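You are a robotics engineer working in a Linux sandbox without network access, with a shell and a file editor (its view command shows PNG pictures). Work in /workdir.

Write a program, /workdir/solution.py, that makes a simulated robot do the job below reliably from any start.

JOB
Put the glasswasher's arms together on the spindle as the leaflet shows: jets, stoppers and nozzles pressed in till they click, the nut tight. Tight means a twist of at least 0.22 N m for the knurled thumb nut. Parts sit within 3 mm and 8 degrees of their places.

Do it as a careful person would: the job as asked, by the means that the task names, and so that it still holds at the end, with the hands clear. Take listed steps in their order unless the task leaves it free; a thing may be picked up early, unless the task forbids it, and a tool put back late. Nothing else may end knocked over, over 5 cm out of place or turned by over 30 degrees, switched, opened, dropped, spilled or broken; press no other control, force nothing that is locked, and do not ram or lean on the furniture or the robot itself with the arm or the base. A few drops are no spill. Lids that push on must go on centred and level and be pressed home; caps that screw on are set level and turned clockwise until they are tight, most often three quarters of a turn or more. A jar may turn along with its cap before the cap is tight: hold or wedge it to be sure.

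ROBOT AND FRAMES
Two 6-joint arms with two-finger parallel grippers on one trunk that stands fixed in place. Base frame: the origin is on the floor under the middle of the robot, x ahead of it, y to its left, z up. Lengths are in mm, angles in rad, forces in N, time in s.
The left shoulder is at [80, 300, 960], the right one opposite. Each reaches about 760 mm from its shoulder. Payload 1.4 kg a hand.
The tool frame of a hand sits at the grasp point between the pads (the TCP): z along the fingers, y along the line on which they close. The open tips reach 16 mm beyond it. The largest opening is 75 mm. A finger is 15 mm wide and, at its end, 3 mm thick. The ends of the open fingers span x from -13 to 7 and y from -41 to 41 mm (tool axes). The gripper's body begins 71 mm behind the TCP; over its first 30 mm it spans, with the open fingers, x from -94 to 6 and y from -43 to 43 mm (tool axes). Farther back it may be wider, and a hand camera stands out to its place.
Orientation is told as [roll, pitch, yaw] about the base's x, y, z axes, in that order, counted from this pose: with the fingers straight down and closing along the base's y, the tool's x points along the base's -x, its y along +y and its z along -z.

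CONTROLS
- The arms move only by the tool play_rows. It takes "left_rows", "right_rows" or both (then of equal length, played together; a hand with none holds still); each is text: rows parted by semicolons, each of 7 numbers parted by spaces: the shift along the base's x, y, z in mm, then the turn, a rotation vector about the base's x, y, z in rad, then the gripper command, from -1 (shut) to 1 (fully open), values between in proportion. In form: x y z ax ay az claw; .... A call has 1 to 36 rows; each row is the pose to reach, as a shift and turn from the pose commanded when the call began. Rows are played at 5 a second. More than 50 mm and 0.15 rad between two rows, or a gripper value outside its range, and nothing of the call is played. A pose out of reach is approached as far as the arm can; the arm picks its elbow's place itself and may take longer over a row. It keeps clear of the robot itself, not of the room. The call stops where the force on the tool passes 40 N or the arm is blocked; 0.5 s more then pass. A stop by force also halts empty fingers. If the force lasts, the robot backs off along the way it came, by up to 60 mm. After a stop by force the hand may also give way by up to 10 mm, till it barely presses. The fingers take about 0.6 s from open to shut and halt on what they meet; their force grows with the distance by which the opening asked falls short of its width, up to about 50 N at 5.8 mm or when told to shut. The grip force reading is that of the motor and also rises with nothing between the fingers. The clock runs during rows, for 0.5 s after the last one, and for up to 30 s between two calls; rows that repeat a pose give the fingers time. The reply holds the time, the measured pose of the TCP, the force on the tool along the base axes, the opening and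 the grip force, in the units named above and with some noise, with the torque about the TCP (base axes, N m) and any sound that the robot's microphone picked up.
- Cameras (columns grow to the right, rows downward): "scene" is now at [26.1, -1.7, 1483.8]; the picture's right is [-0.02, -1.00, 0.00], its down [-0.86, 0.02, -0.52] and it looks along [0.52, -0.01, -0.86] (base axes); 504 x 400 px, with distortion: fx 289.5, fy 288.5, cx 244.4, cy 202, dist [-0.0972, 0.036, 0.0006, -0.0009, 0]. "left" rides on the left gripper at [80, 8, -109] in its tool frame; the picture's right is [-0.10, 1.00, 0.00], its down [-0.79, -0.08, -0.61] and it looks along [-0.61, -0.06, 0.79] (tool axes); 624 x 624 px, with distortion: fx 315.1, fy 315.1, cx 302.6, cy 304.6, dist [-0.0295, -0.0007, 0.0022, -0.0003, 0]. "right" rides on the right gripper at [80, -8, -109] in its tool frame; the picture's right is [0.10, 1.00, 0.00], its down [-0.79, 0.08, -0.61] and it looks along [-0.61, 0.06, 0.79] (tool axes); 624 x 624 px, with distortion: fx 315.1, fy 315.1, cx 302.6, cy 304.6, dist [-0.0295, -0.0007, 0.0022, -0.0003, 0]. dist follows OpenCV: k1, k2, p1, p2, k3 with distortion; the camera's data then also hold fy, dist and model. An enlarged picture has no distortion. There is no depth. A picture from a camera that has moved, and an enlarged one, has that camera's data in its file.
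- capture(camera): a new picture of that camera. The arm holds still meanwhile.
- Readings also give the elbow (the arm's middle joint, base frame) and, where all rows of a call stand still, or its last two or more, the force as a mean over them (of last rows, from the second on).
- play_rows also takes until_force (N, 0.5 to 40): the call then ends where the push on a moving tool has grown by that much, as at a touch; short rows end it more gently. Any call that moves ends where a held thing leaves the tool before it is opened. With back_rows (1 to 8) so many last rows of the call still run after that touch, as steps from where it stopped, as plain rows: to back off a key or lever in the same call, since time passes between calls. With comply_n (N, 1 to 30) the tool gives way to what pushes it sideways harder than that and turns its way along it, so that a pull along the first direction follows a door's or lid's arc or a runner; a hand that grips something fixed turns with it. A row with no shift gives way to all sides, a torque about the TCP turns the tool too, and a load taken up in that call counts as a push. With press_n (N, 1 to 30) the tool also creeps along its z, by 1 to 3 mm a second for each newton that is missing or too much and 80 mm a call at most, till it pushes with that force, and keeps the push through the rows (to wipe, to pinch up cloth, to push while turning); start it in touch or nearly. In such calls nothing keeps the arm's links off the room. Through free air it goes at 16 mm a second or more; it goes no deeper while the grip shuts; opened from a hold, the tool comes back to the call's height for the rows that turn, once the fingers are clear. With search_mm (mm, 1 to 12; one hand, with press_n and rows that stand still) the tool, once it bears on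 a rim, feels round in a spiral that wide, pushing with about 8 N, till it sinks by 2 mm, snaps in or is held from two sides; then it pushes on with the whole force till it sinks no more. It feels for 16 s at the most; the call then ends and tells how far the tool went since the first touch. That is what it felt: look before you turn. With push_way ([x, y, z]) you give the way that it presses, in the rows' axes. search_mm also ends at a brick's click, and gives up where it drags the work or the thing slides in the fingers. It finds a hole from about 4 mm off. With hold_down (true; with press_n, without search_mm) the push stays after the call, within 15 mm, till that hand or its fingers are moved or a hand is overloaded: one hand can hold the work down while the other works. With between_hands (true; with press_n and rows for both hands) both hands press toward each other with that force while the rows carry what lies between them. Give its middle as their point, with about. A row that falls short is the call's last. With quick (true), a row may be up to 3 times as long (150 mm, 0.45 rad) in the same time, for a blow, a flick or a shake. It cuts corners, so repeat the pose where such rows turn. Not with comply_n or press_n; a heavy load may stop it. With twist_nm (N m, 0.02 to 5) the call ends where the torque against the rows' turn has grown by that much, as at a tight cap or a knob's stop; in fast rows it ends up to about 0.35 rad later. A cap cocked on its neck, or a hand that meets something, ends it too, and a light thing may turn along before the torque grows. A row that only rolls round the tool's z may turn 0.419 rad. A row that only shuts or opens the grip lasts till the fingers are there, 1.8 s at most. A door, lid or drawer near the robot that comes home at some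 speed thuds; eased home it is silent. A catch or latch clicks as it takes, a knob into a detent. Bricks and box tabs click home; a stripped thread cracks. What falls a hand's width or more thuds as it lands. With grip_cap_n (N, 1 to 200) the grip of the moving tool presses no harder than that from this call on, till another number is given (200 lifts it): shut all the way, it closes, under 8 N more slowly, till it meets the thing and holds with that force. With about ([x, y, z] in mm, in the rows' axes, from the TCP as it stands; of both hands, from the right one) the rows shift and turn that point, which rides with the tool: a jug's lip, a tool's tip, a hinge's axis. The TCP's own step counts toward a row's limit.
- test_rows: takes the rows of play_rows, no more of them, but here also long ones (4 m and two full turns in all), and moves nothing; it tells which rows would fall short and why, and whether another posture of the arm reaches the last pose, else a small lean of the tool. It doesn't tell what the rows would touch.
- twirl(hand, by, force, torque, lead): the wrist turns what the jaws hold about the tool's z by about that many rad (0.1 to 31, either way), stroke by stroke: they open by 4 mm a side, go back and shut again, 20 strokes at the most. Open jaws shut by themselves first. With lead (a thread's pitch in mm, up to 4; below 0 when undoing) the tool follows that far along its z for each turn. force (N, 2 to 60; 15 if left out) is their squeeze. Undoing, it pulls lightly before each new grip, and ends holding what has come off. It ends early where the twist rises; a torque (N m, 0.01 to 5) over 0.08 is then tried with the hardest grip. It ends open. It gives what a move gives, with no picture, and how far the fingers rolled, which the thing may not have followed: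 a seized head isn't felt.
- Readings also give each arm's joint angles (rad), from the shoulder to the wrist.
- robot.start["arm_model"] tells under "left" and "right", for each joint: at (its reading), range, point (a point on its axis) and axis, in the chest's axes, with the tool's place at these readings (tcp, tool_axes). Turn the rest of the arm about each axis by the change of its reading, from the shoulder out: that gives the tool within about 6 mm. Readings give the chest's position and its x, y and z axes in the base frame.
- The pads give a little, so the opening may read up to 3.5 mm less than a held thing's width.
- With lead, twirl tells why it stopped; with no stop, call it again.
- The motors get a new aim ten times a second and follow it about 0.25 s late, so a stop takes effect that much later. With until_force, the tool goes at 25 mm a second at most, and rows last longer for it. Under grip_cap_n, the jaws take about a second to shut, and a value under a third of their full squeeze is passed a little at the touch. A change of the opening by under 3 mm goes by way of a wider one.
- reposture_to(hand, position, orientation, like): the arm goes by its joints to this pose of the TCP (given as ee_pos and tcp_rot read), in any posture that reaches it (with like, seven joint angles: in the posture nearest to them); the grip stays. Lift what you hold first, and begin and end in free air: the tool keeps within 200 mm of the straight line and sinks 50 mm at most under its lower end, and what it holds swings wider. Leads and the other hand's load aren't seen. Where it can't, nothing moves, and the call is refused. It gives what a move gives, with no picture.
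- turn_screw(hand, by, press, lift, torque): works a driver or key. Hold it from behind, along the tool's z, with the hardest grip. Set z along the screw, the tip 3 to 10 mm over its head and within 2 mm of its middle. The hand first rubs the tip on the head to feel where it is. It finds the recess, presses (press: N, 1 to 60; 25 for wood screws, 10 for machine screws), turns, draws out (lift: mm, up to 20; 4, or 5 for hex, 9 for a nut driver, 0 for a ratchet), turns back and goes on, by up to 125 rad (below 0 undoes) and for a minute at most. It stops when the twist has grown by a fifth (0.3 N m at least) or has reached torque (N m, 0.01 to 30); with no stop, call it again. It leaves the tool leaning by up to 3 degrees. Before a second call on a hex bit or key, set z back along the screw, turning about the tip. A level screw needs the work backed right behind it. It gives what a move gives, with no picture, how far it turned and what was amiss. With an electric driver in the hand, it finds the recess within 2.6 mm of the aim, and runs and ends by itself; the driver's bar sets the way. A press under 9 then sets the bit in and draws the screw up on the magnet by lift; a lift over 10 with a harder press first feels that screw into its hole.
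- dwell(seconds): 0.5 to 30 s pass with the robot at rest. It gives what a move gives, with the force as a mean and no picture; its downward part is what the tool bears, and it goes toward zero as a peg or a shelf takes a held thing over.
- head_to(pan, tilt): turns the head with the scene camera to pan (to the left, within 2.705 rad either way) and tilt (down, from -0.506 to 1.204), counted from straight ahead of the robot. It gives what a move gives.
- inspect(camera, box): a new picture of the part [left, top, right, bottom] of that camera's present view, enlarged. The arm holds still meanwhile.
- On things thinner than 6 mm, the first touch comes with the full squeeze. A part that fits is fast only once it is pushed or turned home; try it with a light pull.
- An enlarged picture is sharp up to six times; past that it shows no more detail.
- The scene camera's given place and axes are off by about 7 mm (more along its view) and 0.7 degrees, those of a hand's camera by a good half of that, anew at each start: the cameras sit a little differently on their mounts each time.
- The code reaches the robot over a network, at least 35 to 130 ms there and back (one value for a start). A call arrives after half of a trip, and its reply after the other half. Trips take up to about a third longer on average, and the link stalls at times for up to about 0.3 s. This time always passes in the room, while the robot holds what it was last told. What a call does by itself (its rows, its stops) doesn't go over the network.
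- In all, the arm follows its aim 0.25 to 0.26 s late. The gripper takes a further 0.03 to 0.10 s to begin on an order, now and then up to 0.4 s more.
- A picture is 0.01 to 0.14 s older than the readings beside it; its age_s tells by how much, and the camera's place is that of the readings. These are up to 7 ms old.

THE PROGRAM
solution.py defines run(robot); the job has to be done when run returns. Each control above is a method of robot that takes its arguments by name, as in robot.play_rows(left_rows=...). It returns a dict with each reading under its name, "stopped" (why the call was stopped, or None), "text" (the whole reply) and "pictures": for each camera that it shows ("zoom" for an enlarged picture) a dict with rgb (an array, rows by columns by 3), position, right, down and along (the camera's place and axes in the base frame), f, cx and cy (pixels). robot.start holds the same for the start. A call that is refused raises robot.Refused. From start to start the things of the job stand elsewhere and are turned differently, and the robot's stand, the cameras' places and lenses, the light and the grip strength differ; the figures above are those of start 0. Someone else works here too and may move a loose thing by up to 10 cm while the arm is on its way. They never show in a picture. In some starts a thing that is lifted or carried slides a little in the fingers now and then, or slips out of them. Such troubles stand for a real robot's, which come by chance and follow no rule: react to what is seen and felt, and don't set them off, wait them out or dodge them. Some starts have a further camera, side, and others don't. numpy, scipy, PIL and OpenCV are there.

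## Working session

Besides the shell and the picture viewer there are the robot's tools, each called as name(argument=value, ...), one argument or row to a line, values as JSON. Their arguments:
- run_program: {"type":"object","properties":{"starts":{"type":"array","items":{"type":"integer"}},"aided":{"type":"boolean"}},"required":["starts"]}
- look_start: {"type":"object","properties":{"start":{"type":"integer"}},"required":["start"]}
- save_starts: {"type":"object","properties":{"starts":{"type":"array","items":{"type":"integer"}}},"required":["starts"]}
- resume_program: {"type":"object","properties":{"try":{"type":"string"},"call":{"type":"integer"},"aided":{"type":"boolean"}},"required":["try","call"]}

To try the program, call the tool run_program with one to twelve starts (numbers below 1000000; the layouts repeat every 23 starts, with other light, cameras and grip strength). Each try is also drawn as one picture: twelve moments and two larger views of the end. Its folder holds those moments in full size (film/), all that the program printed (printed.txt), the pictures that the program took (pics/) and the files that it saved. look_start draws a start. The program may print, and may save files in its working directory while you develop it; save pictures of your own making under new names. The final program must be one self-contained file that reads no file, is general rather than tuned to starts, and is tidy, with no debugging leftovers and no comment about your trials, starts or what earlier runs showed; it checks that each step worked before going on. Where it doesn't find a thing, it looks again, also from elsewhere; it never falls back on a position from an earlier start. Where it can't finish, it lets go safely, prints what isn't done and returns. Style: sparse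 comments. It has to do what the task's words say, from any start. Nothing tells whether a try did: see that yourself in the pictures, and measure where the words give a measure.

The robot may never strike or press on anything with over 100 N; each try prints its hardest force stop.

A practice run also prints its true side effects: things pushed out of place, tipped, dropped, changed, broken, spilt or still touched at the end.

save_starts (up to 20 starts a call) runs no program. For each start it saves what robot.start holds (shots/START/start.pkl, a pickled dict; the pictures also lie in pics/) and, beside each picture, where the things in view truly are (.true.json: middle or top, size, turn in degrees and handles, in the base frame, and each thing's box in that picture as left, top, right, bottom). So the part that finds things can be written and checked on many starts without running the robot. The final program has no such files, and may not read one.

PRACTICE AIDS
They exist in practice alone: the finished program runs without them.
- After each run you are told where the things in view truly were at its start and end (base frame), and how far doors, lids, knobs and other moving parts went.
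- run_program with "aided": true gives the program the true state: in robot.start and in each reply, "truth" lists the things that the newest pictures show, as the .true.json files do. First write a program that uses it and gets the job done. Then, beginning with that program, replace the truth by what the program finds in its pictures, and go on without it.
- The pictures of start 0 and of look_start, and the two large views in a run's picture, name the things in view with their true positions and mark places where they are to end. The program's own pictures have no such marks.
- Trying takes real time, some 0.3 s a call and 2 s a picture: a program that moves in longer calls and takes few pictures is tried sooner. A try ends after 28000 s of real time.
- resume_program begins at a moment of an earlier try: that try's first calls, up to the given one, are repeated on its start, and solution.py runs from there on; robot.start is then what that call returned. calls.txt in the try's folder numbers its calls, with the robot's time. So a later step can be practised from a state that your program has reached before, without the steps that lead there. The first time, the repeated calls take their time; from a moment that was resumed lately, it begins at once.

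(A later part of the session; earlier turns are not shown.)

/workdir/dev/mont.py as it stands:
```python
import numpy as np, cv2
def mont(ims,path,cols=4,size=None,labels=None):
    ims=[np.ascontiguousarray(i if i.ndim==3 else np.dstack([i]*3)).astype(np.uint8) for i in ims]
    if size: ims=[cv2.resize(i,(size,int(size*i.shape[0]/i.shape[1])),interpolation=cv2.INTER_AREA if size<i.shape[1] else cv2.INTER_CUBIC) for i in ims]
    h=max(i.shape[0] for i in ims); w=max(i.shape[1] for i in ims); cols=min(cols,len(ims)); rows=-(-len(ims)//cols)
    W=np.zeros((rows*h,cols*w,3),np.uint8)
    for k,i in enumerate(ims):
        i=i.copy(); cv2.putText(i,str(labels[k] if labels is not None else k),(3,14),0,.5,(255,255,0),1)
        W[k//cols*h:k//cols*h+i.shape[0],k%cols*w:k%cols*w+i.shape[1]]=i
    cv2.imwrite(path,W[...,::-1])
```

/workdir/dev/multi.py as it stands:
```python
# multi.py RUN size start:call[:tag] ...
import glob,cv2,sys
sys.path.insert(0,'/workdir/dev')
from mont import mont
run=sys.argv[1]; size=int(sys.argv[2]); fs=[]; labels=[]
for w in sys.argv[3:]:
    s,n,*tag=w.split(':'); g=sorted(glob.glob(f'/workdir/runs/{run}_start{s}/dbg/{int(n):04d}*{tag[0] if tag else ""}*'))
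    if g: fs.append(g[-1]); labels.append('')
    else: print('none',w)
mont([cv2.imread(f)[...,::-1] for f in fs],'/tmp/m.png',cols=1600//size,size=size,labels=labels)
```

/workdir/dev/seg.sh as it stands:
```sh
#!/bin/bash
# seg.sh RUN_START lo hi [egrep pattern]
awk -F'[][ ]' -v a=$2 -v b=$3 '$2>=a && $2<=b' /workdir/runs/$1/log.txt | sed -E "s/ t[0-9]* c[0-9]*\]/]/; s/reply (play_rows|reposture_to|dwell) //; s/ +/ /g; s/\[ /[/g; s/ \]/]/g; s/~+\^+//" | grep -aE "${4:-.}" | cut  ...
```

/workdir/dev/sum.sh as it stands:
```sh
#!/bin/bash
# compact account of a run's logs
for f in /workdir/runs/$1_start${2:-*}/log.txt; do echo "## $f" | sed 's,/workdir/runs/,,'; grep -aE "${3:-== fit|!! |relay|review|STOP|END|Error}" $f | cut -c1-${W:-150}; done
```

```bash
cd /workdir && for s in 50 51 57 63 95 101; do W=165 dev/sum.sh 043 $s "!! recover|!! stray|relay|review|moved|gone|rake|STOP|END|Error|left the tool|thud"; done | sed -e 's/yaw[-0-9.]* //g' | grep -v "relay nut" | head -230
```

```text
## 043_start50/log.txt
[80 t182 c90] relay blue jet@[603.4   2.5 740.4] tilt0.0 T[510. 300. 740.] h-0 l-180 1.22
[101 t229 c98] relay blue jet@[ 521.7 -168.8  745. ] tilt0.0 T[ 405. -135.  740.] h-0 l-180 0.71
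[376 t779 c175] relay rinse arm@[696.3 378.5 759.7] tilt125.3 None None
[376 t779 c175] relay rinse arm@[696.3 378.5 759.7] tilt125.3 None None
[376 t779 c175] !! recover Missing rinse arm@[696.3 378.5 759.7] tilt125.3
[396 t816 c177] moved nozzle@[ 665.3 -405.5  740. ] tilt0.0 to nozzle@[ 665.5 -406.2  761.1] tilt180.0 0.54
[396 t816 c182] review rinse arm@[701.3 377.2 738.9] tilt0.2 0.55 lacking []
[687 t1481 c243] relay nozzle@[ 559.7 -534.6  746.8] tilt90.1 T[ 345. -165.  740.] h-0 l-180 6.44
[731 t1580 c291] relay nozzle@[ 665.5 -406.2  761.1] tilt180.0 T[ 353.  -171.7  747. ] h140 l90 7.28
[734 t1617 c292] !! recover Trouble it lies otherwise
[768 t1681 c296] END left 0 [] wall 55.33 MB 230
## 043_start51/log.txt
[82 t186 c97] relay blue jet@[ 484.8 -237.   752.6] tilt90.2 T[300. -60. 740.] h-0 l-180 4.56
[199 t442 c134] !! recover Trouble it is not amid the pads
[296 t617 c162] !! recover Missing yellow jet@[ 597.7 -528.9  740.3] tilt0.0
[316 t658 c164] moved rinse arm@[440.2 139.2 740. ] tilt0.0 to rinse arm@[439.6 134.9 734.8] tilt8.8 0.68
[316 t658 c169] review yellow jet@[ 536.3 -489.8  748.1] tilt90.7 0.83 lacking []
[316 t658 c176] relay yellow jet@[ 536.3 -489.8  748.1] tilt90.7 T[300. -90. 740.] h-0 l-180 5.00
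[436 t900 c211] relay rinse arm@[439.6 134.9 734.8] tilt8.8 None None
[436 t900 c1389] relay rinse arm@[439.6 134.9 734.8] tilt8.8 None None
[436 t900 c1389] !! recover Missing rinse arm@[439.6 134.9 734.8] tilt8.8
[459 t975 c1391] moved nozzle@[ 597.1 -444.8  739.9] tilt0.0 to nozzle@[ 601.9 -455.6  747.2] tilt90.2 0.60
[459 t975 c1392] moved nozzle@[ 459.1 -381.1  740.2] tilt0.0 to nozzle@[ 455.1 -376.   747.2] tilt90.2 0.54
[459 t975 c1393] moved nut@[ 642.8 -311.6  740.3] tilt0.1 to nut@[ 646.6 -316.8  757.8] tilt90.5 0.62
[459 t975 c1395] review rinse arm@[441.1 139.3 739.5] tilt0.1 0.61 lacking []
[513 t1122 c1449] !! recover Trouble it lies otherwise
[518 t1155 c1474] !! recover Trouble it lies otherwise
[523 t1191 c1504] !! recover Trouble it lies otherwise
[630 t1492 c1635] !! recover Trouble the nut is not between the fingers
[1237 t2687 c1691] !! recover Trouble the nut does not get tight
[1843 t3881 c1745] !! recover Trouble the nut does not get tight
[1966 t4132 c1762] STOP abort wall time
[1966 t4132 c1763] END left 5 ['nut'] wall 135.03 MB 238
## 043_start57/log.txt
[80 t177 c77] relay nozzle@[576.9 -91.9 745. ] tilt0.0 T[360. -45. 740.] h-0 l-180 0.69
[98 t216 c82] relay nozzle@[ 579.3 -174.5  740. ] tilt0.1 T[ 390. -195.  740.] h-0 l-180 0.48
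[774 t1616 c225] END left 0 [] wall 54.53 MB 229
## 043_start63/log.txt
[80 t174 c77] relay blue jet@[546.6  41.7 745. ] tilt0.0 T[ 330. -240.  740.] h-0 l-180 2.10
[83 t188 c89] !! recover Missing blue jet@[546.6  41.7 745. ] tilt0.0
[106 t243 c104] review blue jet@[528.5  88.  752.4] tilt90.0 0.69 lacking []
[106 t243 c107] relay nozzle@[ 520.9 -274.8  752.1] tilt0.9 None None
[106 t243 c151] relay nozzle@[ 520.9 -274.8  752.1] tilt0.9 T[ 330. -240.  740.] h-0 l-180 4.82
[130 t319 c171] relay blue jet@[528.5  88.  752.4] tilt90.0 T[445.6 465.  748. ] h180 l90 2.48
[305 t674 c229] relay blue jet@[445.5 468.1 748. ] tilt90.1 T[330.  75. 740.] h-0 l-180 3.47
[391 t844 c250]   reply play_rows {'stopped': 'stopped in row 10 (right hand): the held thing left the tool; the commanded pose is now the measured one', 'heard': 't
[391 t844 c250] !! recover Missing stopper@[ 649.2 -161.3  899.8] tilt2.0
[414 t883 c255] review stopper@[656.8 -30.6 750.8] tilt89.8 0.62 lacking []
[414 t883 c256] relay stopper@[656.8 -30.6 750.8] tilt89.8 None None
[414 t883 c290] relay stopper@[656.8 -30.6 750.8] tilt89.8 T[330.   65.6 750.4] h90 l90 10.68
[420 t926 c291] !! recover Trouble it lies otherwise
[422 t931 c291] relay stopper@[658.9 -31.5 750. ] tilt92.0 None None
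[422 t931 c310] relay stopper@[658.9 -31.5 750. ] tilt92.0 T[330.   65.6 750.4] h90 l90 16.61
[425 t952 c310] !! recover Trouble out of reach
[428 t958 c311] relay stopper@[660.2 -29.9 750.1] tilt92.3 None None
[428 t958 c313] relay stopper@[660.2 -29.9 750.1] tilt92.3 None None
[428 t958 c331] rake right stopper@[660.2 -29.9 750.1] tilt92.3 T[648.1 -19.  761.2] h105 l45 T[676.4 -47.3 757.7] h105 l45
[437 t999 c331]   rake from [-1.73 -0.35 -2.96] [ 2.43  0.96 -0.27]
[438 t1003 c331]   raked [-0.21  0.03 -0.01] [-5.6  -0.75  1.2 ]
[440 t1007 c331] !! recover Missing stopper@[660.2 -29.9 750.1] tilt92.3
[461 t1044 c339] review stopper@[701.2 -15.4 758.8] tilt180.0 0.59 lacking []
[461 t1044 c340] relay stopper@[701.2 -15.4 758.8] tilt180.0 None None
[461 t1044 c342] relay stopper@[701.2 -15.4 758.8] tilt180.0 None None
[461 t1044 c361] rake right stopper@[701.2 -15.4 758.8] tilt180.0 T[697.5  13.6 766.8] h-75 l-12 T[684.1 -36.6 758. ] h-75 l-12
[472 t1102 c362]   rake from [ 0.86  0.28 -0.05] [ 0.64  0.52 -1.71]
[473 t1106 c362]   raked [2.27 5.59 7.78] [ 5.1   2.19 -0.97]
[475 t1110 c362] !! recover Missing stopper@[701.2 -15.4 758.8] tilt180.0
[496 t1146 c368] review stopper@[682.4 -35.5 749.8] tilt89.5 0.67 lacking []
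[496 t1146 c369] relay stopper@[682.4 -35.5 749.8] tilt89.5 None None
[496 t1146 c398] relay stopper@[682.4 -35.5 749.8] tilt89.5 T[337.2 -84.  750.4] h-140 l90 14.69
[518 t1222 c415] relay stopper@[336.3 -83.8 750.2] tilt90.4 T[330. -90. 740.] h-0 l-180 3.85
[995 t2228 c503] END left 0 [] wall 67.73 MB 226
## 043_start95/log.txt
[85 t194 c79] relay blue jet@[581.  -79.5 744.9] tilt0.0 T[ 435. -120.  740.] h-0 l-180 0.79
[379 t777 c160] relay stopper@[ 458.9 -230.4  739.7] tilt0.0 T[375. -30. 740.] h-0 l-180 1.79
[912 t1869 c276] relay nozzle@[479.5 -37.9 740.3] tilt0.0 T[367.  -68.3 747. ] h-40 l90 9.40
[986 t2036 c290] END left 0 [] wall 64.65 MB 232
## 043_start101/log.txt
[81 t186 c78] relay blue jet@[ 644.8 -161.7  745. ] tilt0.0 None None
[81 t186 c85] relay blue jet@[ 644.8 -161.7  745. ] tilt0.0 None None
[81 t186 c101] rake right blue jet@[ 644.8 -161.7  745. ] tilt0.0 T[ 654.2 -155.7  774.8] h-15 l12 T[ 632.2 -193.8  760.7] h-15 l12
[92 t237 c102]   rake from [-2.62  0.2  -2.36] [-5.4   0.53  1.36]
[93 t242 c102]   raked [2.41 5.5  9.39] [ 5.96 -0.13 -0.14]
[95 t245 c102] !! recover Missing blue jet@[ 644.8 -161.7  745. ] tilt0.0
[116 t286 c106] moved rinse arm@[491.  258.9 739.5] tilt0.2 to rinse arm@[490.2 261.8 741.6] tilt12.5 0.61
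[116 t286 c113] review blue jet@[ 652.7 -212.7  747.9] tilt90.2 0.64 lacking []
[116 t286 c119] relay yellow jet@[ 541.7 -271.2  745.2] tilt0.0 T[360. -15. 740.] h-0 l-180 0.67
[142 t355 c127] relay nozzle@[ 537.  -230.7  744.8] tilt0.0 T[ 360. -195.  740.] h-0 l-180 0.33
[161 t396 c133] relay blue jet@[ 652.7 -212.7  747.9] tilt90.2 None None
[161 t396 c151] relay blue jet@[ 652.7 -212.7  747.9] tilt90.2 T[351.9 173.2 748. ] h40 l90 2.66
[329 t769 c259] relay blue jet@[350.8 176.8 748.8] tilt90.9 T[368.1  23.2 748. ] h140 l90 4.82
[347 t833 c273] relay blue jet@[365.3  21.  748.5] tilt91.2 T[360. 150. 740.] h-0 l-180 3.48
[377 t907 c277] !! recover Trouble it lies otherwise
[379 t912 c312] relay blue jet@[361.2 149.2 760.9] tilt180.0 T[368.1  23.2 748. ] h140 l90 5.57
[396 t973 c323] relay blue jet@[370.9  24.5 748. ] tilt89.7 T[360. 150. 740.] h-0 l-180 5.31
[466 t1122 c361] relay stopper@[ 381.2 -468.4  758.5] tilt180.0 T[367.2  24.  750.4] h140 l90 5.31
[483 t1183 c374] relay stopper@[367.8  21.  750.5] tilt89.7 T[360. 150. 740.] h-0 l-180 3.59
[570 t1368 c392] !! recover Trouble no way to put it down
[920 t2138 c442] END left 0 [] wall 67.49 MB 233
```

```bash
cd /workdir && ls -t dev | head -40; cat dev/lib.py; grep -l meta.pkl dev/*.py
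```

```text
__pycache__
harness.py
build_log.sh
msum.sh
t_enter.py
t_aim.py
t_plugs.py
mock.py
t_drop.py
t_nook.py
ed.py
t_rev.py
t_fit.py
multi.py
t_lags.py
t_swing.py
seg.sh
sum.sh
lib.py
t_plan.py
pick.py
dbg.py
t_find.py
measure.py
c0.pkl
t_cal2.py
t_cal.py
ard.py
sfm.py
fit.py
mont.py
kin.py
base.py
import glob,pickle,sys,os,time
sys.path.insert(0,'/workdir/dev')
for _f in sorted(glob.glob('/workdir/src/*.py')): exec(compile(open(_f).read(),_f,'exec'))
from mont import mont
np.set_printoptions(precision=2,suppress=True,linewidth=200)
def load_old(path):
    L=pickle.load(open(path+'/log.pkl','rb')); am=L[0]['read']['arm_model']
    chains={h:Chain(am[h],vec(0,0,960)) for h in SIDES}; P=[]; qp={h:np.array(am[h]['at'])[JOINTS] for h in SIDES}; pl={h:np.zeros(6) for h in SIDES}
    for l in L:
        h=l['hand']; q=np.array(l['read'][h+'_joint angles'])[JOINTS]
        pl[h]=np.clip(pl[h]+(q-qp[h])/.004,-1,1); qp[h]=q
        p=Picture(l['pic'],h,q,pl[h],l['read'][h+'_opening']); p.tag=l['tag']; chains[h].place(p); P.append(p)
    truth=list({(t['name'],tuple(t['centre'])):t for l in L for t in l['read'].get('truth',[])}.values())
    return chains,P,truth
def revive(ds):
    out=[]
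    for d in ds:
        p=Picture.__new__(Picture); p.__dict__.update(d); out.append(p)
    return out
def loadP(path): return revive(pickle.load(open(path,'rb')))
def flip(im): return np.ascontiguousarray(im[::-1,::-1])
def draw(im,p,solids,pose,hidden=(),col=(0,255,0),k=1,spacing=3):
    pts,_,_=outline(p,solids,pose,hidden,spacing)
    for u in p.project(apply(pose,pts)): cv2.circle(im,tuple(((u+.5)*k*16-8).round().astype(int)),10,col,-1,cv2.LINE_AA,4)
    return im
def gam(im,g=.6): return (255*(im/255.)**g).astype(np.uint8)
def load_run(path):
    S=pickle.load(open(path+'/S.pkl','rb')); am=S['start']['arm_model']
    chains={h:Chain(am[h],np.array(S['start']['chest position'])) for h in SIDES}
    P=loadP(path+'/P.pkl')
    truth=list({(t['name'],tuple(np.round(t['centre']))):t for t in S['truth']}.values())
    return chains,P,truth
exec(compile(open('/workdir/dev/harness.py').read(),'/workdir/dev/harness.py','exec'))
def from_json(job,path,opening):
    import json
    d=json.load(open(path+'.json')); d['rgb']=cv2.imread(path+'.png')[...,::-1].copy()
    return d
def metas(run):
    import json
    J=[(f[:-5],json.load(open(f))) for f in sorted(glob.glob(run+'/pics/*zoom.json'))]; out=[]; f=open(run+'/dbg/meta.pkl','rb')
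    while True:
        try: n,tag,d,th=pickle.load(f)
        except EOFError: return out
        p=revive([d])[0]; p.path=min(J,key=lambda j:norm(p.read[:3,3]-j[1]['position'])+abs(p.f-j[1]['f'])+99*norm(p.read[:3,2]-j[1]['along']))[0]+'.png'; out.append((n,tag,p,th))
def load(p): p.rgb=cv2.imread(p.path)[...,::-1].copy(); return p
dev/harness.py
dev/lib.py
```

```bash
cd /workdir && dev/seg.sh 043_start47 296 360 | cut -c1-190; grep -a -A1 "entered nut" runs/04[03]_start*/log.txt | grep -a twist | cut -c1-140
```

```text
[297] protrusion yellow jet 0.66 0.78 [-0.04 0.07 -0.26] clicked True
[297] relay blue jet@[472.1 -381. 739.7] yaw-0.0 tilt0.1 None None
[297] relay blue jet@[472.1 -381. 739.7] yaw-0.0 tilt0.1 T[375. -75. 740.] h-0 l-180 1.46
[297] grip right blue jet@[472.1 -381. 739.7] yaw-0.0 tilt0.1 T[472.1 -381.7 764.6] h-90 l-0 open 30.00 lift [0. 0. 40.] True
[300] measure blue jet@[472.1 -381. 739.7] yaw-0.0 tilt0.1 1.00 [0.75 -4.96 1.05] [0.02 -0.01 0.] True
[302] measure blue jet@[472.8 -385.9 740.8] yaw-0.0 tilt0.1 1.00 [-0.12 -0.63 0.04] [0. -0. 0.] True
[302] !! trouble Trouble('it lies otherwise') tool = grasp.updated(5)
[302] !! recover Trouble it lies otherwise
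[304] == fit blue jet [545.97 131.14 790.9] 2.57
[304] grip right blue jet@[472.7 -386.6 740.8] yaw-0.0 tilt0.1 T[472.7 -379.5 765.3] h-90 l45 open 30.00 lift [0. 0. 40.] False
[307] measure blue jet@[472.7 -386.6 740.8] yaw-0.0 tilt0.1 0.99 [-0.15 0.42 -0.79] [-0. -0. -0.] True
[308] stage 0.55 [-2.7 0.66 -2.05]
[309] stage 0.20 [0.82 0.38 0.06]
[310] stage 0 [0.35 -0.59 -0.77]
[310] at grasp [0.35 -0.59 -0.77] [0.37 -0.21 -0.16]
[311] other 0.59 0.52
[311] other 0.59 0.72
[311] measure blue jet@[472.5 -386.1 740.] yaw-0.0 tilt0.1 0.72 [-0.34 6.41 0.03] [0.1 0.01 -0.] True
[311] !! trouble Trouble('it is not amid the pads') 
[311] !! recover Trouble it is not amid the pads
[313] relay blue jet@[472.2 -379.7 740.] yaw-0.0 tilt0.2 None None
[313] relay blue jet@[472.2 -379.7 740.] yaw-0.0 tilt0.2 T[375. -75. 740.] h-0 l-180 2.44
[313] grip right blue jet@[472.2 -379.7 740.] yaw-0.0 tilt0.2 T[467.6 -380.5 764.] h-90 l-0 open 30.00 lift [0. 0. 40.] True
[316] measure blue jet@[472.2 -379.7 740.] yaw-0.0 tilt0.2 0.95 [-0.09 -5.85 1.21] [-0.01 -0.07 0.] True
[319] measure blue jet@[472.1 -385.6 741.3] yaw-0.0 tilt0.3 0.99 [0.21 -0.34 -0.12] [-0.01 -0.01 -0.] True
[319] !! trouble Trouble('it lies otherwise') tool = grasp.updated(5)
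[319] !! recover Trouble it lies otherwise
[321] == fit blue jet [545.97 131.14 790.9] 4.58
[321] grip right blue jet@[472.3 -385.9 741.1] yaw-0.0 tilt0.2 T[472.3 -378.9 765.6] h-90 l45 open 30.00 lift [0. 0. 40.] False
[324] measure blue jet@[472.3 -385.9 741.1] yaw-0.0 tilt0.2 0.99 [-0.11 0.1 -0.73] [-0. -0.01 0.] True
[325] stage 0.55 [2.58 0.44 1.46]
[326] stage 0.20 [1.02 0.28 -0.19]
[327] stage 0 [1.88 0.3 -0.02]
[328] at grasp [-1.12 0.27 0.62] [0.2 0.22 -0.18]
[329] other 0.55 0.49
[329] other 0.55 0.71
[329] measure blue jet@[472.2 -385.8 740.4] yaw-0.0 tilt0.2 0.71 [-0.12 5.64 0.09] [0.1 0.01 -0.] True
[329] !! trouble Trouble('it is not amid the pads') 
[329] !! recover Trouble it is not amid the pads
[331] relay blue jet@[472.1 -380.2 740.5] yaw-0.0 tilt0.3 None None
[331] relay blue jet@[472.1 -380.2 740.5] yaw-0.0 tilt0.3 T[375. 180. 740.] h-0 l-180 2.95
[331] grip right blue jet@[472.1 -380.2 740.5] yaw-0.0 tilt0.3 T[466.7 -379. 765.2] h-75 l30 open 30.00 lift [0. 0. 40.] False
[334] measure blue jet@[472.1 -380.2 740.5] yaw-0.0 tilt0.3 0.95 [-1.34 -4.34 1.29] [0.07 -0.08 -0.] True
[336] measure blue jet@[470.7 -384.5 741.8] yaw-0.0 tilt0.4 0.98 [0.24 -0.79 -0.35] [0. -0.02 -0.] True
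[336] !! trouble Trouble('it lies otherwise') tool = grasp.updated(5)
[336] !! recover Trouble it lies otherwise
[338] == fit blue jet [545.97 131.14 790.9] 4.87
[338] grip right blue jet@[471. -385.3 741.4] yaw-0.0 tilt0.4 T[469.1 -392.2 765.9] h75 l45 open 22.00 lift [0. 0. 40.] False
[341] measure blue jet@[471. -385.3 741.4] yaw-0.0 tilt0.4 0.95 [-0.09 -1.35 -1.29] [-0.02 0.19 0.] True
[344] measure blue jet@[470.9 -386.6 740.2] yaw-0.0 tilt0.4 0.96 [0.09 -0.56 -0.37] [-0.05 0.13 0.] True
[345] stage 0.55 [-1.19 0.79 -0.4]
[346] stage 0.20 [-1.17 0.6 -1.37]
[347] stage 0 [3.43 -1.5 1.12]
[349] at grasp [0.7 -0.19 0.09] [-0.21 0.38 -0.17]
[350] measure blue jet@[471. -387.2 739.8] yaw-0.0 tilt0.3 0.80 [0.79 0.35 -0.05] [0.04 0.19 0.] True
[351] closed 14.10 52.10 width 16.00
[353] hold blue jet 0.78 [0.03 0.37 -0.14] [-8.24 2.43 0.09]
[353] carry T[537.8 126.4 814.5] h30 l53 drop 0.00
[356] hold blue jet 0.81 [0.31 0.1 0.05] [0.02 -0.45 -0.01]
[357] lower 20.60 [1.71 -2.97 22.68] [-0.43 -0.46 -0.41] F [-3.63 -2.96 1.24]
[358] lower 13.60 [-1.16 0.11 14.83] [-0.54 -0.35 -0.03] F [-0.11 -0.05 1.59]
[359] hold blue jet 0.78 [0.27 0.02 -0.01] [0.08 -0.19 -0.02]
[359] aim 0.81 [0.76 -0.19 0.19]
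[359] line_up [-1.03 0. 0.19] height 9.04
[360] line_up [1.71 0. 0.24] height 9.17
runs/040_start10/log.txt-[808 t1824 c430]   twist -51.43 [ 3.89 -3.06  2.08] F [-1.96  0.98  3.59]
runs/040_start12/log.txt:[526 t1203 c338]   entered nut right T[539.1  -2.4 886.9] h30 l29 0 0 twist [-1.69 -1.28 -6.29]
runs/040_start12/log.txt-[528 t1208 c338]   twist -34.29 [-0.78 -0.24 -0.28] F [-4.41 -4.07  1.29]
runs/040_start13/log.txt-[475 t997 c202]   twist -60.00 [-0.84 -0.33  1.32] F [-4.84 -3.65  0.7 ]
runs/040_start14/log.txt-[717 t1716 c513]   twist -42.86 [-0.22  0.54  1.46] F [2.64 1.33 7.39]
runs/040_start15/log.txt-[602 t1341 c383]   twist -51.43 [0.68 1.1  0.06] F [-4.93  1.41  1.12]
runs/040_start16/log.txt-[604 t1437 c409]   twist -60.00 [-1.41  0.74  0.71] F [-4.75 -2.9   0.26]
runs/040_start18/log.txt-[581 t1331 c354]   twist -42.86 [0.75 1.51 1.4 ] F [0.6  0.05 3.4 ]
runs/040_start19/log.txt-[465 t976 c200]   twist -60.00 [-1.38  0.84  0.54] F [-2.57 -2.06  1.88]
runs/040_start3/log.txt-[553 t1204 c242]   twist -34.29 [-2.32  1.76  0.08] F [-5.07 -3.52  1.99]
runs/040_start6/log.txt-[483 t1030 c232]   twist -51.43 [3.2  1.4  1.59] F [-2.82 -2.26  2.78]
runs/040_start7/log.txt-[566 t1236 c252]   twist -34.29 [-0.84 -0.62  0.32] F [-4.17 -3.54  1.57]
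runs/040_start8/log.txt-[462 t971 c204]   twist -42.86 [ 2.1  -1.22  1.67] F [-0.25 -0.61  0.12]
runs/043_start101/log.txt-[660 t1550 c413]   twist -60.00 [0.02 0.3  0.31] F [-4.54 -1.95  1.03]
runs/043_start43/log.txt-[527 t1106 c208]   twist -60.00 [-0.01  1.72  0.95] F [-3.85 -2.86  1.61]
runs/043_start44/log.txt-[438 t899 c182]   twist -60.00 [-0.59  0.09 -0.1 ] F [-4.18 -3.61  0.94]
runs/043_start45/log.txt-[551 t1182 c252]   twist -51.43 [-0.35  2.28  0.84] F [-6.25  1.71  1.15]
runs/043_start46/log.txt:[403 t830 c164]   entered nut right T[536.7 -48.1 888.1] h30 l29 0 0 twist [-2.12 -0.9  -5.83]
runs/043_start46/log.txt-[405 t835 c164]   twist -51.43 [-0.95 -0.2   0.97] F [-5.35 -3.67  1.67]
runs/043_start47/log.txt-[543 t1166 c258]   twist -51.43 [ 0.4  -0.78  0.15] F [-4.32  1.28  1.17]
runs/043_start48/log.txt-[565 t1234 c305]   twist -51.43 [-1.31  0.78  0.43] F [-4.73 -3.28  0.94]
runs/043_start50/log.txt-[465 t969 c204]   twist -60.00 [-0.41  1.65  0.76] F [-4.07 -3.86  0.33]
runs/043_start51/log.txt-[621 t1467 c1629]   twist -60.00 [-0.56  0.92 -6.7 ] F [-2.49 -0.2  -1.13]
runs/043_start57/log.txt-[461 t942 c185]   twist -51.43 [-0.39  2.24  0.76] F [-2.57 -2.67  1.52]
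runs/043_start63/log.txt-[676 t1540 c451]   twist -51.43 [-1.49  3.31  0.37] F [-3.66 -3.36  1.46]
runs/043_start95/log.txt-[575 t1178 c209]   twist -42.86 [-2.51  1.71 -1.6 ] F [-4.14 -3.65  1.86]
```

```bash
cd /workdir && python3 dev/multi.py 043 500 47:307 47:311 47:329 47:350 101:377 101:364 && dev/seg.sh 043_start101 347 380 | cut -c1-170; dev/seg.sh 043_start46 590 665 | cut -c1-170
```

```text
none 101:364
[347] measure blue jet@[368.1 23.2 748.] yaw140.0 tilt90.0 0.73 [-2.75 -2.24 0.47] [-0.98 -0.77 -0.14] True
[347] relay blue jet@[365.3 21. 748.5] yaw-52.1 tilt91.2 T[360. 150. 740.] h-0 l-180 3.48
[347] grip left blue jet@[365.3 21. 748.5] yaw-52.1 tilt91.2 T[348.9 34.8 756.8] h-40 l52 open 30.00 lift [0. 0. 40.] False
[353] measure blue jet@[365.3 21. 748.5] yaw-52.1 tilt91.2 0.98 [-0.5 0.49 -1.86] [0.85 0.83 -0.37] True
[356] measure blue jet@[364.8 21.5 746.6] yaw-118.1 tilt90.0 0.97 [0.35 -0.15 -0.29] [0.16 0.26 0.01] True
[357] stage 0.55 [-0.2 -0.02 -0.2]
[358] stage 0.20 [0.54 -0.43 0.18]
[359] stage 0 [-0.03 0.57 0.03]
[359] at grasp [-0.03 0.57 0.03] [0.1 0.03 0.35]
[360] measure blue jet@[365.2 21.3 746.3] yaw174.8 tilt89.7 0.94 [-0.01 -0.55 -1.] [1.13 1.36 -2.69] True
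[361] closed 14.00 50.20 width 16.00
[363] hold blue jet 0.98 [0.79 0.3 0.34] [0.62 0.68 -0.31]
[363] carry T[359.3 141.8 762.2] h-90 l-34 drop 0.00
[365] hold blue jet 0.97 [0.56 -0.61 -0.62] [0.17 0.12 -0.03]
[366] lower 8.00 [1.22 -0.76 9.2] [-0.76 -0.5 0.69] F [-0.37 -0.22 1.21]
[367] lower -1.50 [2.01 -1.77 -1.42] [-0.77 -0.51 0.63] F [-1.52 2.04 1.29]
[368] lower -5.00 [0.8 -0.58 -4.34] [-0.69 -0.45 0.65] F [-0.95 0.61 3.07]
[371] measure blue jet@[360. 150. 740.] yaw0.0 tilt0.0 0.99 [1.57 -1.79 -0.73] [0.05 0.03 -0.] True
[371] == fit blue jet [540.84 -71.23 790.9] 0.41
[371] grip right blue jet@[361.6 148.2 739.3] yaw0.0 tilt0.1 T[359.4 144.4 765.2] h60 l22 open 30.00 lift [0. 0. 40.] False
[377] other 0.66 0.99
[377] measure blue jet@[361.6 148.2 739.3] yaw0.0 tilt0.1 0.99 [-0.42 1.01 21.66] [179.95 -0. -0.11] True
[377] !! trouble Trouble('it lies otherwise') tool = grasp.updated(7)
[377] !! recover Trouble it lies otherwise
[379] relay blue jet@[361.2 149.2 760.9] yaw-0.0 tilt180.0 T[368.1 23.2 748.] h140 l90 5.57
[379] grip right blue jet@[361.2 149.2 760.9] yaw-0.0 tilt180.0 T[357.6 143.1 761.2] h60 l45 open 30.00 lift [0. 0. 40.] False
[590] lower 13 [0.11 0.08 11.08] [-0.15 0.24 0.12] F [3.78 2.61 0.47]
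[591] hold nozzle 0.79 [-0.11 0.07 0.07] [-0.11 -0. -0.02]
[591] aim 0.68 [0.72 -0.16 0.26]
[591] line_up [0.52 0. 2.16] height 6.25
[592] line_up [0.52 0. 0.33] height 5.79
[593] swung -1.20 0 [1.61 0.37 1.54] F [-2.6 -1.8 2.1]
[594] pushed nudge [1.63 0.8 0.5] F [3.95 1.31 2.83]
[595] pushed push [1.03 0.42 -0.81] F [0.2 -0.05 5.67]
[596] twist -30.00 [2.47 1.61 3.82] F [-3.54 -2.86 2.66]
[597] hold nozzle 0.88 [-0.01 0.04 0.16] [-0.09 -0.76 -0.01]
[597] aim 0.85 [1.58 0.03 0.77]
[600] lower 20 [0.76 0.47 21.86] [0.15 -0.01 0.2] F [-3.34 -1.68 -0.65]
[601] lower 13 [-0.68 -0.33 11.75] [0.06 0.18 0.17] F [3.73 2.45 -0.32]
[602] hold nozzle 0.79 [0.17 -0.03 0.33] [-0.75 0.99 0.02]
[602] aim 0.72 [2.1 0.61 0.48]
[602] line_up [-0.02 0. -4.25] height 6.89
[603] line_up [-0.02 0. -2.15] height 7.67
[604] line_up [-0.02 0. -0.59] height 8.11
[605] swung 1.20 0 [-1.48 -1.04 0.66] F [-2.1 -1.6 4.2]
[606] pushed nudge [-1.68 -1.15 0.45] F [3. 1.78 2.87]
[607] pushed push [-1.72 -1.19 -0.48] F [-1.42 -1.16 6.67]
[608] twist -30.00 [-0.87 -0.38 3.71] F [-3.78 -2.86 3.48]
[609] hold nozzle 0.82 [-0.09 0.1 -0.55] [-0.22 -0.96 -0.02]
[609] aim 0.82 [1.55 0.05 0.79]
[612] lower 20 [-0.98 -0.13 19.37] [0.12 0.03 -0.17] F [-4.45 -2.03 -0.78]
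[613] lower 13 [1.36 0.34 15.03] [0.25 -0.18 -0.27] F [0.35 0.39 0.85]
[614] hold nozzle 0.80 [0.08 -0.03 0.18] [-0.9 1.39 0.02]
[614] aim 0.68 [1.9 0.23 0.12]
[614] line_up [0.25 0. 4.69] height 10.62
[615] line_up [0.25 0. 0.12] height 9.78
[616] swung -2.40 0 [1.72 0.73 0.85] F [-4.4 -3.9 1.6]
[617] pushed nudge [1.64 0.73 0.66] F [3.48 1.91 2.71]
[618] pushed push [1.15 0.41 -1.64] F [-1.37 -0.64 6.98]
[619] twist -30.00 [2.19 1.7 3.85] F [-3.08 -2.63 3.41]
[620] hold nozzle 0.91 [-0.06 0.12 -0.09] [0.12 -0.2 -0.01]
[620] aim 0.78 [0.37 -0.06 0.38]
[623] lower 20 [0.9 -0.64 21.76] [0.14 0.19 0.] F [-4.15 -2.07 -0.42]
[624] lower 13 [1.47 0.56 13.98] [0.26 -0.01 0.09] F [4.14 2.27 0.55]
[625] hold nozzle 0.81 [-0.13 0.14 0.03] [-0.44 0.49 -0.03]
[625] aim 0.66 [0.75 0.11 0.15]
[625] line_up [0.52 0. -2.23] height 9.00
[626] line_up [-1.03 0. 1.65] height 10.20
[627] line_up [-0.9 0. 0.95] height 9.90
[628] line_up [-0.69 0. -1.06] height 9.44
[629] line_up [-0.57 0. -1.08] height 9.44
[630] line_up [0.36 0. -0.83] height 9.74
[631] swung 2.40 0 [-1.35 -1.32 0.4] F [-5.9 -2. 2.4]
[632] pushed nudge [-1.92 -0.94 0.26] F [2.8 1.12 3.11]
[633] pushed push [-1.9 -1.31 -1.08] F [-2.95 -1.4 7.04]
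[634] twist -30.00 [-0.94 -0.01 3.09] F [-3.7 -3.12 3.58]
[635] hold nozzle 0.86 [0.07 -0.26 -0.04] [0.21 -0.25 0.07]
[635] aim 0.74 [0.27 0.19 0.27]
[638] lower 20 [0.33 0.28 19.74] [0.11 -0.05 -0.04] F [-3.44 -1.23 -0.57]
[639] lower 13 [-0.38 -0.08 12.24] [0.04 0.07 -0.04] F [3.07 1.89 0.32]
[640] hold nozzle 0.80 [0.13 0.04 0.29] [-0.18 0.08 -0.]
[640] aim 0.67 [2.08 0.35 0.31]
[640] line_up [0.43 0. 1.24] height 7.38
[641] line_up [0.41 0. 0.01] height 6.73
[642] swung 0 1 [0.07 -1.27 0.87] F [-2.8 -2.6 2.8]
[643] pushed nudge [-0.4 -0.97 0.83] F [2.86 1.05 3.44]
[644] pushed push [-0.72 -0.89 -1.21] F [-0.65 -0.74 7.45]
[645] twist -30.00 [0.58 -0.32 3.36] F [-3.13 -3.02 3.39]
[646] hold nozzle 0.89 [-0.07 0.16 -0.51] [-0.05 -0.83 -0.02]
[646] aim 0.77 [1.64 0.22 0.64]
[649] lower 20 [0.23 -0.87 21.63] [0.05 -0.03 0.08] F [-3.23 -1.39 -0.4]
[650] lower 13 [1.78 0.23 15.51] [0.17 -0.25 0.09] F [1.79 0.9 0.81]
[651] hold nozzle 0.81 [0.04 0.04 0.32] [-0.56 0.92 0.]
[651] aim 0.68 [1.56 0.23 -0.06]
[651] line_up [-1.16 0. 1.63] height 11.23
[652] line_up [-0.85 0. 1.37] height 11.40
[653] line_up [-0.63 0. -0.51] height 11.11
[654] swung 0 -1 [-0.78 0.47 1.95] F [-1.6 -0.9 2.9]
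[655] pushed nudge [-0.53 0.46 0.7] F [2.28 2.48 3.04]
[656] pushed push [-0.67 0.48 -1.54] F [-0.54 0.42 8.51]
[657] twist -30.00 [0.1 1.77 3.13] F [-3.78 -2.93 3.53]
[658] hold nozzle 0.85 [0.05 -0.36 -0.21] [0.22 -0.52 0.07]
[658] aim 0.76 [0.27 -0.11 0.3]
[660] !! trouble Trouble('it does not go in') 
[660] !! recover Trouble it does not go in
[662] carry T[342.7 57.6 764.] h45 l23 drop 0.00
[664] hold nozzle 0.78 [-0.24 0.33 0.21] [-0.4 0.78 -0.08]
[665] lower 8.00 [0.36 0.04 6.97] [0.05 0.31 -0.22] F [-0.04 0.44 0.95]
```

View /tmp/m.png

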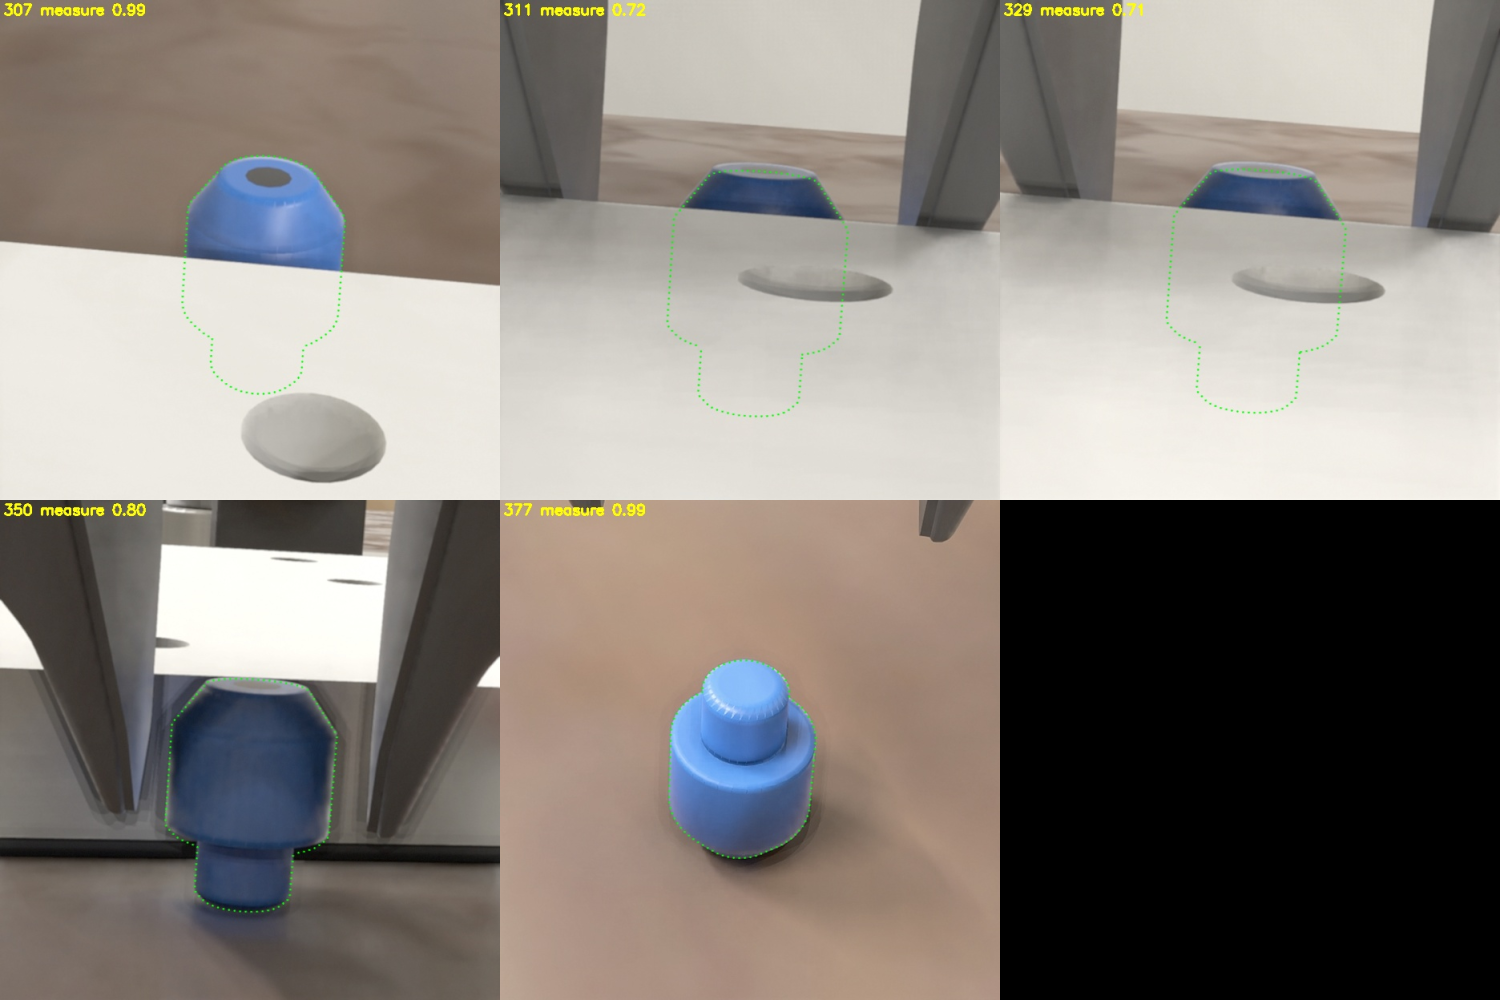

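```bash
cd /workdir && python3 - <<'E'
import re,glob
for f in sorted(glob.glob('runs/043_start*/log.txt')):
    out=[];n=0;cur=None
    for l in open(f,errors='ignore'):
        if '== fit' in l:
            if cur: out.append(f"{cur}{n}")
            cur=l.split('== fit ')[1][:2]; n=0
        if 'swung' in l: n+=1
        if 'press on' in l: cur+='p'
    out.append(f"{cur}{n}")
    print(f[5:18],' '.join(out))
E
dev/seg.sh 043_start46 540 590 | cut -c1-170;  dev/seg.sh 043_start46 665 840 "fit|carry|swung|entered|protr|press"| cut -c1-170
```

```text
043_start101/ bu1 wa1 bl1 bl1 bl1 ye1 ye1 bl0 bl1 st1 st1 sl1 ri0 ri1 bu1 nu1 no1 no1 no1 no1
043_start43/l bu1 wa1 bl1 bl1 bl1 ye1 ye1 bl1 st1 st1 sl1 ri1 bu1 nu3 no1 no1 nop1 no1
043_start44/l bu1 wa1 bl1 bl1 bl1 bl1 ye1 ye1 st1 st1 sl1 ri1 bu1 nu1 no1 no1 no1 no1
043_start45/l bu1 wa1 bl1 blp1 bl1 ye1 ye1 bl1 st1 st1 sl1 ri0 ri0 ri1 bu1 nu1 no1 no1 no1 no1
043_start46/l bu1 wa1 bl1 bl1 bl1 bl1 ye1 ye1 st1 st1 sl1 ri1 bu1 nu1 no8 no4 no2 nop1 no1
043_start47/l bu1 wa1 blp1 bl1 blp1 bl0 ye1 ye1 bl0 bl0 blp1 st1 st1 sl1 ri1 bu1 nu1 no1 no1 no1 no0 no0 no1
043_start48/l bu1 wa1 bl1 bl1 blp1 ye1 ye1 bl1 st1 st1 sl0 sl1 ri1 bu1 nu1 no1 no1 no1 no2
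043_start50/l bu1 wa1 bl1 bl1 bl1 bl1 ye1 ye1 st1 st1 sl1 ri1 bu1 nu1 no1 no1 no1 no1
043_start51/l bu1 wa1 blp1 bl1 bl0 bl1 blp1 yep1 ye0 ye1 st1 st1 sl1 ri1 bu1 nu1
043_start57/l bu1 wa1 bl1 bl1 bl1 blp1 ye1 ye1 st1 st1 sl1 ri1 bu1 nu1 no2 no1 no1 no1
043_start63/l bu1 wa1 bl1 bl1 bl1 ye1 ye1 bl1 st1 st0 st1 sl1 ri1 bu1 nu3 no1 no1 no1 no1
043_start95/l bu1 wa1 bl1 blp1 bl1 blp2 yep1 yep1 stp1 st1 sl1 ri1 bu1 nu5 no1 no1 no1 no3
[540] stroke -90.91 T [-0.06 0. 0.09] F [-2.46 -2.8 1.7] 33.70
[541] stroke -102.27 T [-0.02 0.04 0.1] F [-2.49 -3.61 1.9] 33.70
[542] stroke -113.64 T [-0.02 0.04 0.1] F [-2.96 -3.86 1.43] 33.60
[543] stroke -125.00 T [-0.09 0.13 0.2] F [-2.4 -4.36 1.18] 33.30
[543] stroke done 125.00 height 1.85 turns 5.90 False
[547] measure nut@[543.3 -44.1 855.4] yaw0.4 tilt0.0 0.78 [0.34 -0.8 0.19] [-0.67 0.03 0.] True
[549] stroke -11.36 T [0.1 -0.06 0.37] F [4.86 0.32 1.65] 33.40
[550] stroke -22.73 T [0.04 0.06 0.69] F [6.18 0.26 1.48] 33.60
[550] stroke done 22.73 height 1.83 turns 5.98 True
[554] == fit nozzle [482.84 -44.46 840.5] 0.41
[554] grip right nozzle@[415.1 -292.7 740.1] yaw0.0 tilt0.0 T[410.7 -292.7 765.5] h-0 l22 open 28.00 lift [0. 0. 40.] False
[557] measure nozzle@[415.1 -292.7 740.1] yaw0.0 tilt0.0 0.92 [0.16 -0.38 -0.1] [0.05 -0.04 0.] True
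[558] stage 0.55 [-2.32 1.14 -2.34]
[559] stage 0.20 [-1.61 0.57 -2.47]
[560] stage 0 [-1.13 -0.24 -1.26]
[562] at grasp [1.19 0.09 -0.43] [0.29 -0.26 -0.01]
[563] measure nozzle@[415.3 -293.1 740.] yaw0.0 tilt0.1 0.88 [-0.24 0.43 -0.24] [0.02 0.03 0.] True
[564] closed 12.70 49.20 width 14.00
[566] hold nozzle 0.87 [-0.11 0.47 0.47] [0.76 -1.66 -0.11]
[566] carry T[480.9 -46. 865.3] h30 l21 drop 0.00
[568] hold nozzle 0.80 [0.28 -0.02 0.63] [-0.02 -0.06 0.04]
[569] lower 20 [-2.12 0.32 19.5] [-0.31 0.3 0.37] F [-0.33 -0.58 1.09]
[570] lower 13 [1.36 -0.43 12.51] [-0.04 -0.14 0.09] F [3.85 2.43 -0.01]
[571] hold nozzle 0.80 [0.11 -0.08 -0.16] [0.35 -0.49 0.03]
[571] aim 0.68 [2.12 0.39 0.32]
[571] line_up [0.44 0. 0.79] height 7.01
[572] swung 0 0 [-0.06 -0.53 0.7] F [-3.1 -1.7 3.4]
[573] pushed nudge [-0.57 -0.44 0.35] F [3.4 1.24 3.41]
[574] pushed push [-0.52 -0.44 -1.07] F [0.48 -0.02 7.55]
[575] twist -30.00 [0.35 0.61 3.64] F [-3.74 -3.27 2.74]
[576] hold nozzle 0.92 [-0.06 -0.12 -0.28] [0.15 0.01 0.02]
[576] aim 0.82 [1.69 0.03 0.79]
[579] lower 20 [2.56 1.31 21.96] [0.46 -0.47 -0.01] F [0.5 1.04 -0.65]
[580] lower 13 [-0.87 -0.75 10.02] [0.02 0.26 -0.01] F [4.1 3.04 0.32]
[581] hold nozzle 0.79 [-0.13 0.23 0.36] [-1.27 1.78 -0.07]
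[581] aim 0.69 [1.33 -0.59 0.36]
[581] line_up [-0.53 0. 0.4] height 5.41
[582] swung 0 0 [0.24 0.55 1.96] F [-1.3 -2. 1.5]
[583] pushed nudge [0.09 0.15 0.74] F [3.14 1.98 3.16]
[584] pushed push [-0.19 -0.04 -0.96] F [-0.09 -0.31 7.43]
[585] twist -30.00 [0.72 1.82 3.68] F [-3.29 -2.99 2.99]
[586] hold nozzle 0.87 [0.03 -0.18 -0.6] [-0.01 -0.64 0.05]
[586] aim 0.80 [1.62 0.14 0.66]
[589] lower 20 [-0.41 0.18 18.77] [-0.16 0.25 0.17] F [-3.69 -1.88 -1.08]
[590] lower 13 [0.11 0.08 11.08] [-0.15 0.24 0.12] F [3.78 2.61 0.47]
[669] == fit nozzle [482.84 -44.46 840.5] 0.41
[681] carry T[479.5 -46.5 866.2] h30 l21 drop 0.00
[687] swung 0 0 [-0.33 -0.13 0.9] F [-3. -2.3 2.8]
[701] swung 0 0 [0.02 -0.05 0.92] F [-2.8 -1.6 2.1]
[712] swung -1.20 0 [0.63 0.17 1.2] F [-2.6 -1.1 2.6]
[722] swung 1.20 0 [-1.26 -0.95 1.38] F [-3.2 -2. 3.6]
[725] entered nozzle right T[479.6 -44.8 869.2] h0 l21 1.20 0 None [-1.22 -0.21 -2.69]
[731] protrusion nozzle 0.84 0.88 [-0.05 -0.12 0.61] clicked True
[731] == fit nozzle [603.84 -43.64 840.5] 1.37
[741] carry T[597.9 -47. 865.] h30 l37 drop 0.00
[749] swung 0 0 [-0.02 -0.09 1.39] F [-0.4 -1.1 2.1]
[759] swung 0 0 [0.04 -0.12 0.43] F [-4.4 -1.7 1.5]
[762] entered nozzle right T[596.6 -44.4 869.3] h0 l38 0 0 None [0.45 0.63 -2.03]
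[769] protrusion nozzle 0.74 0.83 [-0. 0.01 0.29] clicked True
[769] == fit nozzle [427.34 -44.84 840.5] 0.13
[779] carry T[424.3 -46.9 865.] h30 l11 drop 0.00
[787] swung 0 0 [0.02 -0.05 0.13] F [-2.5 -1.6 2.8]
[790] entered nozzle right T[426.2 -45.1 869.2] h0 l10 0 0 None [1.08 0.78 -2.21]
[796] protrusion nozzle 0.74 0.79 [0.08 -0.11 3.65] clicked True
[796] press on right T[430.9 -44.9 878.1] h-0 l12
[808] protrusion nozzle 0.83 0.86 [-0.14 0.05 -0.21] clicked True
[808] == fit nozzle [659.34 -43.26 840.5] 2.95
[820] carry T[651.8 -47.9 864.1] h30 l52 drop 0.00
[827] swung 0 0 [-0.24 0.31 0.45] F [-0.9 0. 1.2]
[830] entered nozzle right T[649.9 -46.1 866.6] h15 l52 0 0 None [-0.13 0.29 -3.77]
[839] protrusion nozzle 0.66 0.89 [-0.04 0.08 0.51] clicked True
```

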